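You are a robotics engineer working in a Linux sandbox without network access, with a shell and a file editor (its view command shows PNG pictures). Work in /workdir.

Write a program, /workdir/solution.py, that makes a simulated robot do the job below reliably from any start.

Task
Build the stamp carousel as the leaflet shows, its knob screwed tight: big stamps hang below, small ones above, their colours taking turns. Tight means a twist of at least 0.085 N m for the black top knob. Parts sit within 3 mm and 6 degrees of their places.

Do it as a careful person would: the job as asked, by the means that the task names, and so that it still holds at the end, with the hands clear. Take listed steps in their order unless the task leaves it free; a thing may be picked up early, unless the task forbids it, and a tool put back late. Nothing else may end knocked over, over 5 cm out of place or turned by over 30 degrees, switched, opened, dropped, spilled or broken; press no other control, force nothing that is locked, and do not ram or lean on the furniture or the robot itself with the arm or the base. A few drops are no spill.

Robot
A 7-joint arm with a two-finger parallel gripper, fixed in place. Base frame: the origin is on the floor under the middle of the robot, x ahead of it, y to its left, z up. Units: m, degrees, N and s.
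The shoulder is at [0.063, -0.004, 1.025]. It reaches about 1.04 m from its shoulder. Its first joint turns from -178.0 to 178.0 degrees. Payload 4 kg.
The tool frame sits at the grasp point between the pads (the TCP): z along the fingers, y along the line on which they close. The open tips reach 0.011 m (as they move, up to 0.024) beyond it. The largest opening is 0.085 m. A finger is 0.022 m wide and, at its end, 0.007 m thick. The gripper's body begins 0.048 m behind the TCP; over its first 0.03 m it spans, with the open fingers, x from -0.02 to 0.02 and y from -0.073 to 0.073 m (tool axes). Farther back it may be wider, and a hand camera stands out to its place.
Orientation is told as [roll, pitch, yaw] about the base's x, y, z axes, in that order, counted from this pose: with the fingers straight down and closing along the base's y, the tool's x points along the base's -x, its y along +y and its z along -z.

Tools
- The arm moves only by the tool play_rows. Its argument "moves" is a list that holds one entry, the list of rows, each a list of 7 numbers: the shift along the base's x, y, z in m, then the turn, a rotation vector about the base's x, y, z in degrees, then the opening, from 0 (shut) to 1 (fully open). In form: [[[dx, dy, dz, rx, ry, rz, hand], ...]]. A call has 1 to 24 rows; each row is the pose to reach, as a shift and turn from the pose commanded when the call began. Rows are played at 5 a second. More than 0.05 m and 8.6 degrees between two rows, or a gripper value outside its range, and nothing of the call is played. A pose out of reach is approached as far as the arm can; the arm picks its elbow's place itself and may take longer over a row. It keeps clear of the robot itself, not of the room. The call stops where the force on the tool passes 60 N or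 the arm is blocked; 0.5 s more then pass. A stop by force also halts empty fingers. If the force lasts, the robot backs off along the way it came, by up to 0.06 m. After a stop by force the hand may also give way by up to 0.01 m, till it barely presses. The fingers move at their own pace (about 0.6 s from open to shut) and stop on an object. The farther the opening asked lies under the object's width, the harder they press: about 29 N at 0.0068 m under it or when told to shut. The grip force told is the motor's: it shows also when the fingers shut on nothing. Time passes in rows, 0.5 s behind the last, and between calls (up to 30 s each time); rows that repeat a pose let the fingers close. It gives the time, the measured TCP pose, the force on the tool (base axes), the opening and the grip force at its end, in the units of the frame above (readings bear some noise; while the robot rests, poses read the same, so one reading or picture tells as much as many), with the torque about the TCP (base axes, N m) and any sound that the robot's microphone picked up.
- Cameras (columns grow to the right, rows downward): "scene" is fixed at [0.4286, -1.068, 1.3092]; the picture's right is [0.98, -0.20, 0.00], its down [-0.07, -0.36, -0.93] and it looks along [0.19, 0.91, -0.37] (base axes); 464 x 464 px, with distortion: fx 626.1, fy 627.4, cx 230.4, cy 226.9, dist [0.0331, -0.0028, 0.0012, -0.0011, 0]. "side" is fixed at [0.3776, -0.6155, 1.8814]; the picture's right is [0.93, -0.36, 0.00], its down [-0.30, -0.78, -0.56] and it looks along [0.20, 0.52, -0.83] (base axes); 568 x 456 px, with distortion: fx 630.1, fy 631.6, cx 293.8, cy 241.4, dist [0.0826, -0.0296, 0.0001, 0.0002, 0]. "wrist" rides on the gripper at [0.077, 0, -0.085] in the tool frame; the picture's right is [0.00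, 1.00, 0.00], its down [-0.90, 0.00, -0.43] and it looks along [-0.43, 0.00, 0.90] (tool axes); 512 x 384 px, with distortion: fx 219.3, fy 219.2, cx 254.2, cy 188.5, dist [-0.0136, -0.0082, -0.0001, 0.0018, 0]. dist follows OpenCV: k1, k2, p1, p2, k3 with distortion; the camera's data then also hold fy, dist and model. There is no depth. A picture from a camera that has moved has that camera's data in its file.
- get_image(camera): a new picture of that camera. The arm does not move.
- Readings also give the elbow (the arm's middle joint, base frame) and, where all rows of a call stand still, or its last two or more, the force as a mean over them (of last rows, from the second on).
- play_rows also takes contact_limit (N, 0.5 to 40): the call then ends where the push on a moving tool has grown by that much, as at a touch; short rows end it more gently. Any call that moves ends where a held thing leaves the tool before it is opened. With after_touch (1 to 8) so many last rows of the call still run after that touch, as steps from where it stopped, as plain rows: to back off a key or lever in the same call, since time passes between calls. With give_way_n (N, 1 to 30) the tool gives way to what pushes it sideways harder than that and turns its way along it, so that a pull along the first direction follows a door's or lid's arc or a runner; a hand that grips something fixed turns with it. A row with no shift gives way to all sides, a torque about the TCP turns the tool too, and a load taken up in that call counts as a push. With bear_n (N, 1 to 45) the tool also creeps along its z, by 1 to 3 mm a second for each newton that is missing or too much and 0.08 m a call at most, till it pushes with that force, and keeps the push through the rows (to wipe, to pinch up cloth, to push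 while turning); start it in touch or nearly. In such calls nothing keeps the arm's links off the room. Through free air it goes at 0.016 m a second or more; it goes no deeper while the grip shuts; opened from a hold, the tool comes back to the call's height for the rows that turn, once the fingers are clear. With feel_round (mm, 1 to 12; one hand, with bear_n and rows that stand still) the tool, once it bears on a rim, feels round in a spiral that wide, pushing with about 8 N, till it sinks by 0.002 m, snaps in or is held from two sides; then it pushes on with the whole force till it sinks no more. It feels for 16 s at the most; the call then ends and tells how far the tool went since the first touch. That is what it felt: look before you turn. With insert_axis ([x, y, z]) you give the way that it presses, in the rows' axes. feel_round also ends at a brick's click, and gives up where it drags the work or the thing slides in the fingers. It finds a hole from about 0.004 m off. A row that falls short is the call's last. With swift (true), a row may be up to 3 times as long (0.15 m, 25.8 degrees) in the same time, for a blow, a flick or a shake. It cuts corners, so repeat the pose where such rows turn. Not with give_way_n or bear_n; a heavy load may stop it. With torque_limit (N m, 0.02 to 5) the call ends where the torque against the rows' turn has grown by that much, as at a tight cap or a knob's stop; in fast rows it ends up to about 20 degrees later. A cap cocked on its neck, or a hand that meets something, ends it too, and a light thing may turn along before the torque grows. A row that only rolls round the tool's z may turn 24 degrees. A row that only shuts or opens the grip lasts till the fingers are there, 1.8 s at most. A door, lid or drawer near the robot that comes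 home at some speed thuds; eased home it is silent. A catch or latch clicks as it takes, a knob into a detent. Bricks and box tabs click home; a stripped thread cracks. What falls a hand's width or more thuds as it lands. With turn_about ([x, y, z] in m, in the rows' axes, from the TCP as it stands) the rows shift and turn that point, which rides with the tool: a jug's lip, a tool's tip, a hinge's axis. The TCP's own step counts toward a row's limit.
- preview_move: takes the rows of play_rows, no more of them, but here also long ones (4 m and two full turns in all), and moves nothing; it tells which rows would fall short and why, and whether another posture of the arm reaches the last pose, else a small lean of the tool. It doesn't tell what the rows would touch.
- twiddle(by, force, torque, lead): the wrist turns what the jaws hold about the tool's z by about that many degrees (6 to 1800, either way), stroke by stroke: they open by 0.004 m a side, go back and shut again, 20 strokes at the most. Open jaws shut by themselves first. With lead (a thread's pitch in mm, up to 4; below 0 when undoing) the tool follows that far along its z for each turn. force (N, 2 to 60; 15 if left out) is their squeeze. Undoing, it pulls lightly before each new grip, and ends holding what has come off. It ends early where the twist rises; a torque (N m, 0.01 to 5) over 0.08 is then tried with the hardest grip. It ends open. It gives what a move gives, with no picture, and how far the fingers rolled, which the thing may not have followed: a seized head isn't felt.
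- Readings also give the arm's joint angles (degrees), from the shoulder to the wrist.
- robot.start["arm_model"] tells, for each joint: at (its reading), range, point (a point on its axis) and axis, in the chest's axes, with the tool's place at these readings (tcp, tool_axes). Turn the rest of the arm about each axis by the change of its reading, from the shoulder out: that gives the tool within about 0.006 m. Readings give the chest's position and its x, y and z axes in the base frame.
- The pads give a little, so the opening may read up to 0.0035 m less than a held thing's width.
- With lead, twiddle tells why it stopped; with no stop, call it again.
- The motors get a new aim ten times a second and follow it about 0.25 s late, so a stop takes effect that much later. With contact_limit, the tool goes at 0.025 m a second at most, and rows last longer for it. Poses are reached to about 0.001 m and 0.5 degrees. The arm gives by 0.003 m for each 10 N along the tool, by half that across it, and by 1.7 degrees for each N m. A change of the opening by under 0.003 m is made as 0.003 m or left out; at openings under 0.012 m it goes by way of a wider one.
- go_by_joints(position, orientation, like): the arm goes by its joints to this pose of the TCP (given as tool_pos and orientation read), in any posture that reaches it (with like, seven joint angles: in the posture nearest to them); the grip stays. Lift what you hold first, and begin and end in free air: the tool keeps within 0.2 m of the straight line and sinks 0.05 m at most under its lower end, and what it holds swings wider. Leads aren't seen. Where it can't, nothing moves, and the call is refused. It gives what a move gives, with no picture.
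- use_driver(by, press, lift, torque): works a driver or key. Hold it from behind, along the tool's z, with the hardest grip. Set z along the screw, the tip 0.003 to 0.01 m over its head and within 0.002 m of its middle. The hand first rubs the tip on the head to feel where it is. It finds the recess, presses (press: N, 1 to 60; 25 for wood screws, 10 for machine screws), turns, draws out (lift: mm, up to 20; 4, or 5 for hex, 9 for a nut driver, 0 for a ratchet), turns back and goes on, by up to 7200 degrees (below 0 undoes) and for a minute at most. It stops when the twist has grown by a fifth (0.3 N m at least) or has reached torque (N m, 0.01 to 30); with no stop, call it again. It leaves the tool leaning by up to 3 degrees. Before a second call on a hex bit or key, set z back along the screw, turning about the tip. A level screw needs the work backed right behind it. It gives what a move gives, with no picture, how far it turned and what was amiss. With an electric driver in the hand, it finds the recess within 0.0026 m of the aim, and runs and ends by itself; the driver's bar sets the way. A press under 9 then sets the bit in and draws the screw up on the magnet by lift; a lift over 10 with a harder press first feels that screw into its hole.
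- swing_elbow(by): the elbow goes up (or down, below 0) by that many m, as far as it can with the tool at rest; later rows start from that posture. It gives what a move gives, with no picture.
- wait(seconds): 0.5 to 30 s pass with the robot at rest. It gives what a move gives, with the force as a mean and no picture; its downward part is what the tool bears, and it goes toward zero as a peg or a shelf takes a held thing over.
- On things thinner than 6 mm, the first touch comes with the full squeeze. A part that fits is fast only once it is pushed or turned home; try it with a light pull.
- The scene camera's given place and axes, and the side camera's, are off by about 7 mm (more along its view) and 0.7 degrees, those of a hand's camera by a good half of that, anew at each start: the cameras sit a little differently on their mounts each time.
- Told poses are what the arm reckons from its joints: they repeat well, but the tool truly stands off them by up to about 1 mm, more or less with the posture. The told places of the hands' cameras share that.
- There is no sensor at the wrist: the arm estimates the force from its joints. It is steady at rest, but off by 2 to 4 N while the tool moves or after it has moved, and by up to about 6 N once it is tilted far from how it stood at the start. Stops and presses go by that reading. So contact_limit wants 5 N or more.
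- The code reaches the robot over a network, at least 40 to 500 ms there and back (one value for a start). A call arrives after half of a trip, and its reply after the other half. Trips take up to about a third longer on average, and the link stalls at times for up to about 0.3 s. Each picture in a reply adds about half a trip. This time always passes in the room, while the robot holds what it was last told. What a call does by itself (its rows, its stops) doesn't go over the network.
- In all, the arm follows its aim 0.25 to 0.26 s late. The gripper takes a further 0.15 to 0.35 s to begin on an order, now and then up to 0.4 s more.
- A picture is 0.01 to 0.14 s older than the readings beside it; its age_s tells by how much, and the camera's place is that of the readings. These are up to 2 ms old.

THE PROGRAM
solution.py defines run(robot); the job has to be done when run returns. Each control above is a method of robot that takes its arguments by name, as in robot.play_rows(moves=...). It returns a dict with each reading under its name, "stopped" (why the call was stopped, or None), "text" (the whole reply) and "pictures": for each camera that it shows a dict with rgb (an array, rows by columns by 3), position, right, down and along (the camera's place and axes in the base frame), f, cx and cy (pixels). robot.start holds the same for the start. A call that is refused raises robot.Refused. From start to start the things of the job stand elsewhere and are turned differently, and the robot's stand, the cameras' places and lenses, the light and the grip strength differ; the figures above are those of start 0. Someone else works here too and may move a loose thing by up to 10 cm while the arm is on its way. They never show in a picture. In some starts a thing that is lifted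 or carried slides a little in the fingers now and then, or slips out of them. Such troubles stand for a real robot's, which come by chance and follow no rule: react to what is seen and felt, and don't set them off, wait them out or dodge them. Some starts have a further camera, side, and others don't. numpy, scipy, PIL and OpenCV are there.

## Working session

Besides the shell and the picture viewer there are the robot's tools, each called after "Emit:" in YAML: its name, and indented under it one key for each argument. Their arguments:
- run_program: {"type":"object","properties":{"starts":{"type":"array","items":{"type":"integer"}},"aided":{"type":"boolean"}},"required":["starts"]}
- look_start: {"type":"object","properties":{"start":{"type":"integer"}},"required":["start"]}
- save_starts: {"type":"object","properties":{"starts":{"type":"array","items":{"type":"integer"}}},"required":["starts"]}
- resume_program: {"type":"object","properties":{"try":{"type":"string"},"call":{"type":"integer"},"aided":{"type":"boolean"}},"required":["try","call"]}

Start 0 reads:
time_s: 0.0
tool_pos: [0.3735, 0.2925, 1.0187]
orientation: [0.0, 0.0, 0.1]
force: [0.0, 0.0, 0.0]
torque: [0.0, 0.0, 0.0]
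grip_width: 0.0853
finger_force: 0.1
joint angles: [36.8, 18.3, -8.2, 89.8, 2.7, 72.1, 134.6]
elbow: [0.1679, 0.074, 1.4251]
chest position: [0.0, -0.0001, 1.0249]
chest axes: [[1.0, 0.0, 0.0], [0.0, 1.0, 0.0], [0.0, 0.0, 1.0]]
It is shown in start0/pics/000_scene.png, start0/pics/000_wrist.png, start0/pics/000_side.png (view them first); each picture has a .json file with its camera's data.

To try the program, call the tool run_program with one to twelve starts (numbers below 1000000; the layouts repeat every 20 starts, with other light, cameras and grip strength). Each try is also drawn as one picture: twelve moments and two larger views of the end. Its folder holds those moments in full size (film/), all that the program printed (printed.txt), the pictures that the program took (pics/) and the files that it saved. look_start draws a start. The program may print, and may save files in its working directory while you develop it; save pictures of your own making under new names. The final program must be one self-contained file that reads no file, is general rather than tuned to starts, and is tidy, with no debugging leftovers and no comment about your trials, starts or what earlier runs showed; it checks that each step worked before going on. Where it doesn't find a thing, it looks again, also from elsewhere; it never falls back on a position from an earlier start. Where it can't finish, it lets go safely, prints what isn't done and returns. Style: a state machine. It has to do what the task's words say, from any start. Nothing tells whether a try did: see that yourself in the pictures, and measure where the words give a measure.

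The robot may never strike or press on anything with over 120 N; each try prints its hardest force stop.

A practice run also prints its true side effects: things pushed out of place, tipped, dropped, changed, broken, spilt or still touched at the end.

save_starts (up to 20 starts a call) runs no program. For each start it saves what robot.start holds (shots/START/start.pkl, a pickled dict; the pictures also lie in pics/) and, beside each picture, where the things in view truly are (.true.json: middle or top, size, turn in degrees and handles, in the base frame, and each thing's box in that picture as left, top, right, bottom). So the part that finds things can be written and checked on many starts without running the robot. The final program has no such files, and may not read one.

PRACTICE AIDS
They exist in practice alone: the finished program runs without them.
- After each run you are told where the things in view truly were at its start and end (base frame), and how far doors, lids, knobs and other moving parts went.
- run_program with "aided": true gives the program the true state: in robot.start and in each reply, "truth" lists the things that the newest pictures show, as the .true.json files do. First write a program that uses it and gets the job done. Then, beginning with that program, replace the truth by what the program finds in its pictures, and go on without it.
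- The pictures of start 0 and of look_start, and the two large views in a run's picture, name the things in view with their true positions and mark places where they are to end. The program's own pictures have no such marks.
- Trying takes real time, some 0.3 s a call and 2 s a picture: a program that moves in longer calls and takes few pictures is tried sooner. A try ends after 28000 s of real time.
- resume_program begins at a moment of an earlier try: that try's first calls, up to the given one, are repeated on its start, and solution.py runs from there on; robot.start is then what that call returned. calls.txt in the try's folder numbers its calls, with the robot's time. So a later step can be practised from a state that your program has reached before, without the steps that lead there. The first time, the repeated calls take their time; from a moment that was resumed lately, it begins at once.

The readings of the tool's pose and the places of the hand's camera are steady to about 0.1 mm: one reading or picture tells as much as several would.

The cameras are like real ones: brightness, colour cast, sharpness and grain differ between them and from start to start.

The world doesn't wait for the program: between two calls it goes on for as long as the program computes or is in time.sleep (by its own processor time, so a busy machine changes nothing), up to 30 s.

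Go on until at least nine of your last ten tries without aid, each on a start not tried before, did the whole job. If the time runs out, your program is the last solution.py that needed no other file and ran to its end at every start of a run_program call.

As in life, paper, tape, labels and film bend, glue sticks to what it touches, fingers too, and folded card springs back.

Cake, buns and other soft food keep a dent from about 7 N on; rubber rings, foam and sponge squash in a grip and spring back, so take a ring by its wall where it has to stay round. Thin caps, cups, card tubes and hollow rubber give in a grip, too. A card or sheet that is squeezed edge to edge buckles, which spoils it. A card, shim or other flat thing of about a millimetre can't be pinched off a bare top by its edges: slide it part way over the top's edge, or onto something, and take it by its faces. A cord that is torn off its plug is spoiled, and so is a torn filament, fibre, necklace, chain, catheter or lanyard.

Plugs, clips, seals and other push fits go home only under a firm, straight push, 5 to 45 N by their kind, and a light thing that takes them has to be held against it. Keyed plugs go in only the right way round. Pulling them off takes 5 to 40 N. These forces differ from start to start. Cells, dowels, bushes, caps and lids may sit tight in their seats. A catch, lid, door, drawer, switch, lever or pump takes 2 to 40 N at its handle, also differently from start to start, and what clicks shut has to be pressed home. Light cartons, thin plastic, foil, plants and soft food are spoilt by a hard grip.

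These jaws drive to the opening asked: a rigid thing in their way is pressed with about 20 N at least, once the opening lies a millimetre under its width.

```bash
cd /workdir; ls -laR . | head -50; cat start0/pics/*.json; nproc; python3 -c "import cv2, scipy, numpy; print(cv2.__version__, scipy.__version__, numpy.__version__)"
```

```text
.:
total 16
drwxr-xr-x  4 agent agent 4096 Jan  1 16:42 .
drwxr-xr-x 22 root  root  4096 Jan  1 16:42 ..
drwxr-xr-x  2 agent agent 4096 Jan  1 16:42 pics
drwxr-xr-x  3 agent agent 4096 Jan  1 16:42 start0

./pics:
total 8
drwxr-xr-x 2 agent agent 4096 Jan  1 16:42 .
drwxr-xr-x 4 agent agent 4096 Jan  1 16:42 ..

./start0:
total 12
drwxr-xr-x 3 agent agent 4096 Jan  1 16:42 .
drwxr-xr-x 4 agent agent 4096 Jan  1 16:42 ..
drwxr-xr-x 2 agent agent 4096 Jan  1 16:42 pics

./start0/pics:
total 948
drwxr-xr-x 2 agent agent   4096 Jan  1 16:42 .
drwxr-xr-x 3 agent agent   4096 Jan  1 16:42 ..
-rw-r--r-- 1 agent agent    277 Jan  1  1970 000_scene.json
-rw-r--r-- 1 agent agent 298272 Jan  1  1970 000_scene.png
-rw-r--r-- 1 agent agent    276 Jan  1  1970 000_side.json
-rw-r--r-- 1 agent agent 360754 Jan  1  1970 000_side.png
-rw-r--r-- 1 agent agent    273 Jan  1  1970 000_wrist.json
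-rw-r--r-- 1 agent agent 285600 Jan  1  1970 000_wrist.png
{"position": [0.4286, -1.068, 1.3092], "right": [0.9796, -0.2011, 0.0], "down": [-0.0736, -0.3586, -0.9306], "along": [0.1871, 0.9116, -0.3661], "f": 626.1, "cx": 230.4, "cy": 226.9, "fy": 627.4, "dist": [0.0331, -0.0028, 0.0012, -0.0011, 0], "model": "radial", "age_s": 0.047}{"position": [0.3776, -0.6155, 1.8814], "right": [0.9326, -0.3609, 0.0], "down": [-0.2999, -0.7751, -0.5562], "along": [0.2007, 0.5187, -0.831], "f": 630.1, "cx": 293.8, "cy": 241.4, "fy": 631.6, "dist": [0.0826, -0.0296, 0.0001, 0.0002, 0], "model": "radial", "age_s": 0.024}{"position": [0.297, 0.2917, 1.1036], "right": [0.0001, 1.0, 0.0022], "down": [0.9027, -0.001, 0.4303], "along": [0.4303, 0.0019, -0.9027], "f": 219.3, "cx": 254.2, "cy": 188.5, "fy": 219.2, "dist": [-0.0136, -0.0082, -0.0001, 0.0018, 0], "model": "radial", "age_s": 0.025}2
4.12.0 1.16.1 2.3.5
```

View /workdir/start0/pics/000_scene.png

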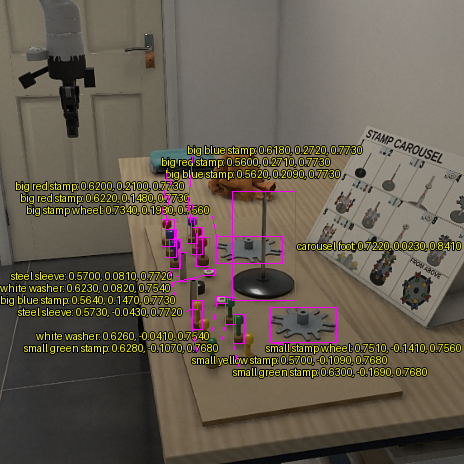

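View /workdir/start0/pics/000_wrist.png

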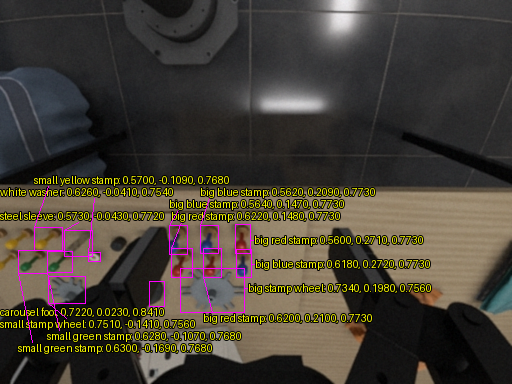

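View /workdir/start0/pics/000_side.png

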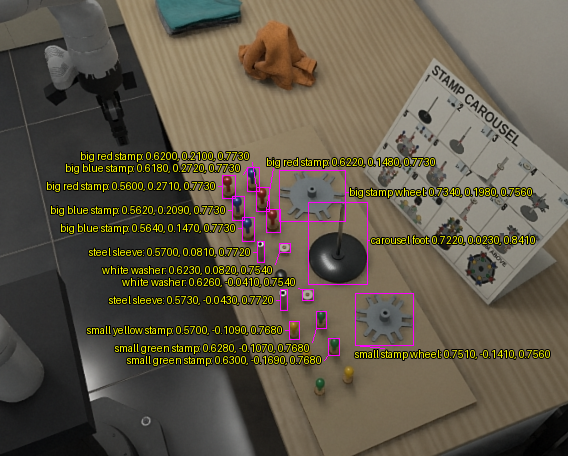

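Emit:
save_starts:
  starts: [0,1,2,3,4,5,6,7,8,9,10,11,12,13,14,15,16,17,18,19]

```text
shots/0: start.pkl, pics/000_scene.true.json, pics/000_wrist.true.json, pics/000_side.true.json
shots/1: start.pkl, pics/000_scene.true.json, pics/000_wrist.true.json, pics/000_side.true.json
shots/2: start.pkl, pics/000_scene.true.json, pics/000_wrist.true.json, pics/000_side.true.json
shots/3: start.pkl, pics/000_scene.true.json, pics/000_wrist.true.json, pics/000_side.true.json
shots/4: start.pkl, pics/000_scene.true.json, pics/000_wrist.true.json, pics/000_side.true.json
shots/5: start.pkl, pics/000_scene.true.json, pics/000_wrist.true.json, pics/000_side.true.json
shots/6: start.pkl, pics/000_scene.true.json, pics/000_wrist.true.json, pics/000_side.true.json
shots/7: start.pkl, pics/000_scene.true.json, pics/000_wrist.true.json, pics/000_side.true.json
shots/8: start.pkl, pics/000_scene.true.json, pics/000_wrist.true.json, pics/000_side.true.json
shots/9: start.pkl, pics/000_scene.true.json, pics/000_wrist.true.json, pics/000_side.true.json
shots/10: start.pkl, pics/000_scene.true.json, pics/000_wrist.true.json, pics/000_side.true.json
shots/11: start.pkl, pics/000_scene.true.json, pics/000_wrist.true.json, pics/000_side.true.json
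shots/12: start.pkl, pics/000_scene.true.json, pics/000_wrist.true.json, pics/000_side.true.json
shots/13: start.pkl, pics/000_scene.true.json, pics/000_wrist.true.json, pics/000_side.true.json
shots/14: start.pkl, pics/000_scene.true.json, pics/000_wrist.true.json, pics/000_side.true.json
shots/15: start.pkl, pics/000_scene.true.json, pics/000_wrist.true.json, pics/000_side.true.json
shots/16: start.pkl, pics/000_scene.true.json, pics/000_wrist.true.json, pics/000_side.true.json
shots/17: start.pkl, pics/000_scene.true.json, pics/000_wrist.true.json, pics/000_side.true.json
shots/18: start.pkl, pics/000_scene.true.json, pics/000_wrist.true.json, pics/000_side.true.json
shots/19: start.pkl, pics/000_scene.true.json, pics/000_wrist.true.json, pics/000_side.true.json
```

```bash
cd /workdir; ls shots/0 shots/0/pics; cat shots/0/pics/000_scene.true.json; echo; python3 -c "
import pickle
s=pickle.load(open('shots/0/start.pkl','rb'))
for k,v in s.items():
    if k=='pictures':
        for c,p in v.items(): print(c,{a:(b if a!='rgb' else b.shape) for a,b in p.items()})
    else: print(k,repr(v))
"
```

```text
shots/0:
pics
start.pkl

shots/0/pics:
000_scene.json
000_scene.png
000_scene.true.json
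000_side.json
000_side.png
000_side.true.json
000_wrist.json
000_wrist.png
000_wrist.true.json
{"time_s": 0.0, "things": [{"name": "carousel foot", "centre": [0.722, 0.023, 0.841], "size": [0.122, 0.122, 0.193], "yaw": -89.0, "tilt": 0, "foot_top_z": [0.744, 0.937], "box": [232, 191, 295, 300]}, {"name": "steel sleeve", "centre": [0.57, 0.081, 0.772], "size": [0.013, 0.014, 0.056], "yaw": -89.0, "tilt": 0, "foot_top_z": [0.744, 0.8], "box": [179, 252, 187, 281]}, {"name": "white washer", "centre": [0.623, 0.082, 0.754], "size": [0.021, 0.022, 0.003], "yaw": -89.0, "tilt": 0, "foot_top_z": [0.753, 0.756], "box": [203, 269, 214, 275]}, {"name": "big stamp wheel", "centre": [0.734, 0.198, 0.756], "size": [0.149, 0.141, 0.024], "yaw": -89.0, "tilt": 0, "foot_top_z": [0.744, 0.768], "box": [216, 236, 282, 263]}, {"name": "big red stamp", "centre": [0.622, 0.148, 0.773], "size": [0.027, 0.027, 0.058], "yaw": -89.0, "tilt": 0, "foot_top_z": [0.744, 0.802], "box": [196, 237, 209, 266]}, {"name": "big blue stamp", "centre": [0.564, 0.147, 0.773], "size": [0.027, 0.027, 0.058], "yaw": -89.0, "tilt": 0, "foot_top_z": [0.744, 0.802], "box": [169, 239, 180, 268]}, {"name": "big red stamp", "centre": [0.62, 0.21, 0.773], "size": [0.027, 0.027, 0.058], "yaw": -89.0, "tilt": 0, "foot_top_z": [0.744, 0.802], "box": [191, 227, 202, 254]}, {"name": "big blue stamp", "centre": [0.562, 0.209, 0.773], "size": [0.027, 0.027, 0.058], "yaw": -89.0, "tilt": 0, "foot_top_z": [0.744, 0.802], "box": [165, 229, 176, 257]}, {"name": "big red stamp", "centre": [0.56, 0.271, 0.773], "size": [0.027, 0.027, 0.058], "yaw": -89.0, "tilt": 0, "foot_top_z": [0.744, 0.802], "box": [161, 219, 174, 246]}, {"name": "big blue stamp", "centre": [0.618, 0.272, 0.773], "size": [0.027, 0.027, 0.058], "yaw": -89.0, "tilt":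 0, "foot_top_z": [0.744, 0.802], "box": [187, 217, 197, 243]}, {"name": "steel sleeve", "centre": [0.573, -0.043, 0.772], "size": [0.013, 0.014, 0.056], "yaw": -89.0, "tilt": 0, "foot_top_z": [0.744, 0.8], "box": [189, 279, 197, 309]}, {"name": "white washer", "centre": [0.626, -0.041, 0.754], "size": [0.021, 0.022, 0.003], "yaw": -89.0, "tilt": 0, "foot_top_z": [0.753, 0.756], "box": [216, 296, 227, 303]}, {"name": "small stamp wheel", "centre": [0.751, -0.141, 0.756], "size": [0.113, 0.109, 0.024], "yaw": -89.0, "tilt": 0, "foot_top_z": [0.744, 0.768], "box": [270, 307, 336, 342]}, {"name": "small green stamp", "centre": [0.628, -0.107, 0.768], "size": [0.019, 0.019, 0.048], "yaw": -89.0, "tilt": 0, "foot_top_z": [0.744, 0.792], "box": [225, 297, 235, 324]}, {"name": "small yellow stamp", "centre": [0.57, -0.109, 0.768], "size": [0.019, 0.019, 0.048], "yaw": -89.0, "tilt": 0, "foot_top_z": [0.744, 0.792], "box": [192, 300, 202, 329]}, {"name": "small green stamp", "centre": [0.63, -0.169, 0.768], "size": [0.019, 0.019, 0.048], "yaw": -89.0, "tilt": 0, "foot_top_z": [0.744, 0.792], "box": [233, 314, 244, 343]}]}
stopped None
text 'time_s: 0.0\ntool_pos: [0.3735, 0.2925, 1.0187]\norientation: [0.0, 0.0, 0.1]\nforce: [0.0, 0.0, 0.0]\ntorque: [0.0, 0.0, 0.0]\ngrip_width: 0.0853\nfinger_force: 0.1\njoint angles: [36.8, 18.3, -8.2, 89.8, 2.7, 72.1, 134.6]\nelbow: [0.1679, 0.074, 1.4251]\nchest position: [0.0, -0.0001, 1.0249]\nchest axes: [[1.0, 0.0, 0.0], [0.0, 1.0, 0.0], [0.0, 0.0, 1.0]]'
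time_s 0.0
tool_pos [0.3735, 0.2925, 1.0187]
orientation [0.0, 0.0, 0.1]
force [0.0, 0.0, 0.0]
torque [0.0, 0.0, 0.0]
grip_width 0.0853
finger_force 0.1
joint angles [36.8, 18.3, -8.2, 89.8, 2.7, 72.1, 134.6]
elbow [0.1679, 0.074, 1.4251]
chest position [0.0, -0.0001, 1.0249]
chest axes [[1.0, 0.0, 0.0], [0.0, 1.0, 0.0], [0.0, 0.0, 1.0]]
scene {'position': array([ 0.4286, -1.068 ,  1.3092]), 'right': array([ 0.9796, -0.2011,  0.    ]), 'down': array([-0.0736, -0.3586, -0.9306]), 'along': array([ 0.1871,  0.9116, -0.3661]), 'f': 626.1, 'cx': 230.4, 'cy': 226.9, 'fy': 627.4, 'dist': array([ 0.0331, -0.0028,  0.0012, -0.0011,  0.    ]), 'model': 'radial', 'age_s': 0.047, 'rgb': (464, 464, 3)}
wrist {'position': array([0.297 , 0.2917, 1.1036]), 'right': array([1.0e-04, 1.0e+00, 2.2e-03]), 'down': array([ 0.9027, -0.001 ,  0.4303]), 'along': array([ 0.4303,  0.0019, -0.9027]), 'f': 219.3, 'cx': 254.2, 'cy': 188.5, 'fy': 219.2, 'dist': array([-0.0136, -0.0082, -0.0001,  0.0018,  0.    ]), 'model': 'radial', 'age_s': 0.025, 'rgb': (384, 512, 3)}
side {'position': array([ 0.3776, -0.6155,  1.8814]), 'right': array([ 0.9326, -0.3609,  0.    ]), 'down': array([-0.2999, -0.7751, -0.5562]), 'along': array([ 0.2007,  0.5187, -0.831 ]), 'f': 630.1, 'cx': 293.8, 'cy': 241.4, 'fy': 631.6, 'dist': array([ 0.0826, -0.0296,  0.0001,  0.0002,  0.    ]), 'model': 'radial', 'age_s': 0.024, 'rgb': (456, 568, 3)}
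arm_model {'at': [36.85, 18.32, -8.18, 89.8, 2.68, 72.07, 134.62], 'range': [[-175.0, 175.0], [-126.0, 126.0], [-175.0, 175.0], [2.0, 145.0], [-175.0, 175.0], [-117.0, 117.0], [-175.0, 175.0]], 'point': [[0.06, 0.0, -0.1284], [0.0632, -0.0043, 0.0], [0.12, 0.0302, 0.1997], [0.1684, 0.0744, 0.3997], [0.3031, 0.2203, 0.3359], [0.3736, 0.2922, 0.3033], [0.3735, 0.2924, 0.1358]], 'axis': [[0.0, 0.0, 1.0], [-0.5997, 0.8003, 0.0], [-0.2515, -0.1884, -0.9493], [-0.7016, 0.7112, 0.0447], [-0.6676, -0.678, 0.3077], [-0.7125, 0.7017, 0.0002], [0.0001, -0.0002, 1.0]], 'slides': [False, False, False, False, False, False, False], 'tcp': [0.3735, 0.2924, -0.0062], 'tool_axes': [[-1.0, -0.001, 0.0001], [-0.001, 1.0, 0.0002], [-0.0001, 0.0002, -1.0]]}
```

```bash
cd /workdir; mkdir -p v; cat > util.py <<'EOF'
import pickle, json, numpy as np, cv2
def load(i): return pickle.load(open(f'/workdir/shots/{i}/start.pkl','rb'))
def save(name, rgb, s=1):
    im = cv2.cvtColor(np.ascontiguousarray(rgb), cv2.COLOR_RGB2BGR)
    if s!=1: im=cv2.resize(im,None,fx=s,fy=s,interpolation=cv2.INTER_CUBIC)
    cv2.imwrite('/workdir/v/'+name+'.png', im)
EOF
python3 -c "
from util import *
s=load(0)
save('scene0', s['pictures']['scene']['rgb'][100:440,130:464],4)
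save('side0', s['pictures']['side']['rgb'][40:440,190:568],3.5)
ims=[]
for i in range(20):
    s=load(i); print(i,list(s['pictures']),[p['rgb'].shape for p in s['pictures'].values()], s['tool_pos'], s['orientation'], s['chest position'], s['pictures']['scene']['position'])
    ims.append(cv2.resize(s['pictures']['scene']['rgb'],(400,400)))
save('allscene', np.vstack([np.hstack(ims[r*5:r*5+5]) for r in range(4)]))
"
```

```text
0 ['scene', 'wrist', 'side'] [(464, 464, 3), (384, 512, 3), (456, 568, 3)] [0.3735, 0.2925, 1.0187] [0.0, 0.0, 0.1] [0.0, -0.0001, 1.0249] [ 0.4286 -1.068   1.3092]
1 ['scene', 'wrist', 'side'] [(464, 464, 3), (384, 512, 3), (456, 568, 3)] [0.4518, 0.0849, 1.0969] [0.0, 0.0, 0.0] [-0.0001, -0.0002, 1.0249] [0.1551 1.1066 1.333 ]
2 ['scene', 'wrist', 'side'] [(464, 464, 3), (384, 512, 3), (456, 568, 3)] [0.5262, 0.1354, 0.9941] [0.0, 0.0, -0.1] [0.0001, 0.0, 1.0249] [ 0.4883 -0.7693  1.0549]
3 ['scene', 'wrist', 'side'] [(464, 464, 3), (384, 512, 3), (456, 568, 3)] [0.4614, 0.0006, 1.0502] [0.0, 0.0, -0.2] [-0.0001, -0.0001, 1.0248] [-0.1086 -0.8564  1.4031]
4 ['scene', 'wrist', 'side'] [(464, 464, 3), (384, 512, 3), (456, 568, 3)] [0.4592, -0.0352, 1.0262] [0.0, -0.1, 0.0] [-0.0001, 0.0001, 1.0249] [ 0.651  -0.7619  1.1788]
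5 ['scene', 'wrist', 'side'] [(464, 464, 3), (384, 512, 3), (456, 568, 3)] [0.4878, -0.0443, 1.0374] [0.3, 0.0, -0.1] [-0.0, -0.0, 1.0248] [ 0.5638 -0.7591  1.1895]
6 ['scene', 'wrist', 'side'] [(464, 464, 3), (384, 512, 3), (456, 568, 3)] [0.3119, 0.2808, 1.0561] [0.0, -0.1, 0.0] [0.0001, -0.0, 1.0248] [-0.0974 -0.8472  1.342 ]
7 ['scene', 'wrist', 'side'] [(464, 464, 3), (384, 512, 3), (456, 568, 3)] [0.4267, -0.2312, 1.0637] [0.0, 0.0, 0.0] [0.0, 0.0002, 1.0248] [0.3414 0.7231 1.2148]
8 ['scene', 'wrist', 'side'] [(464, 464, 3), (384, 512, 3), (456, 568, 3)] [0.4594, 0.0197, 1.0657] [0.0, 0.0, -0.1] [0.0001, -0.0001, 1.025] [ 0.1203 -0.6628  1.0817]
9 ['scene', 'wrist', 'side'] [(464, 464, 3), (384, 512, 3), (456, 568, 3)] [0.4561, -0.0266, 1.0831] [0.0, -0.1, 0.0] [0.0001, -0.0002, 1.0249] [-0.0176 -0.4239  1.2489]
10 ['scene', 'wrist', 'side'] [(464, 464, 3), (384, 512, 3), (456, 568, 3)] [0.368, 0.2755, 1.0054] [0.0, 0.0, -0.1] [-0.0002, 0.0, 1.0247] [ 0.1948 -0.6823  1.1593]
11 ['scene', 'wrist', 'side'] [(464, 464, 3), (384, 512, 3), (456, 568, 3)] [0.3419, -0.2494, 1.0301] [0.0, 0.0, -0.1] [0.0001, 0.0002, 1.0247] [0.3536 0.7849 1.2346]
12 ['scene', 'wrist', 'side'] [(464, 464, 3), (384, 512, 3), (456, 568, 3)] [0.4937, -0.0981, 1.0724] [0.0, 0.0, 0.0] [-0.0001, 0.0, 1.0247] [0.0736 0.6361 1.1915]
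13 ['scene', 'wrist', 'side'] [(464, 464, 3), (384, 512, 3), (456, 568, 3)] [0.4668, -0.2783, 1.0282] [0.0, -0.1, 0.0] [0.0001, -0.0, 1.025] [0.2377 0.6731 1.2052]
14 ['scene', 'wrist', 'side'] [(464, 464, 3), (384, 512, 3), (456, 568, 3)] [0.4823, -0.2492, 1.0027] [0.0, 0.1, -0.2] [-0.0002, -0.0001, 1.0247] [ 0.3695 -0.7565  1.118 ]
15 ['scene', 'wrist', 'side'] [(464, 464, 3), (384, 512, 3), (456, 568, 3)] [0.4927, -0.1574, 1.0613] [0.0, 0.0, 0.1] [0.0, 0.0001, 1.0247] [-0.3371 -0.5858  1.2767]
16 ['scene', 'wrist', 'side'] [(464, 464, 3), (384, 512, 3), (456, 568, 3)] [0.4478, -0.1048, 1.0903] [0.0, 0.0, 0.0] [0.0001, -0.0, 1.0249] [0.2198 0.7584 1.1085]
17 ['scene', 'wrist', 'side'] [(464, 464, 3), (384, 512, 3), (456, 568, 3)] [0.4599, -0.0189, 1.0939] [-0.1, -0.1, -0.2] [0.0001, 0.0001, 1.0249] [ 0.383  -0.6992  1.2132]
18 ['scene', 'wrist', 'side'] [(464, 464, 3), (384, 512, 3), (456, 568, 3)] [0.5215, 0.036, 1.0313] [0.0, 0.0, 0.0] [-0.0, 0.0001, 1.0248] [ 0.4155 -0.7484  1.1854]
19 ['scene', 'wrist', 'side'] [(464, 464, 3), (384, 512, 3), (456, 568, 3)] [0.4998, -0.0237, 1.0026] [0.0, -0.1, -0.1] [-0.0001, -0.0001, 1.0248] [0.3156 0.7551 1.2554]
```

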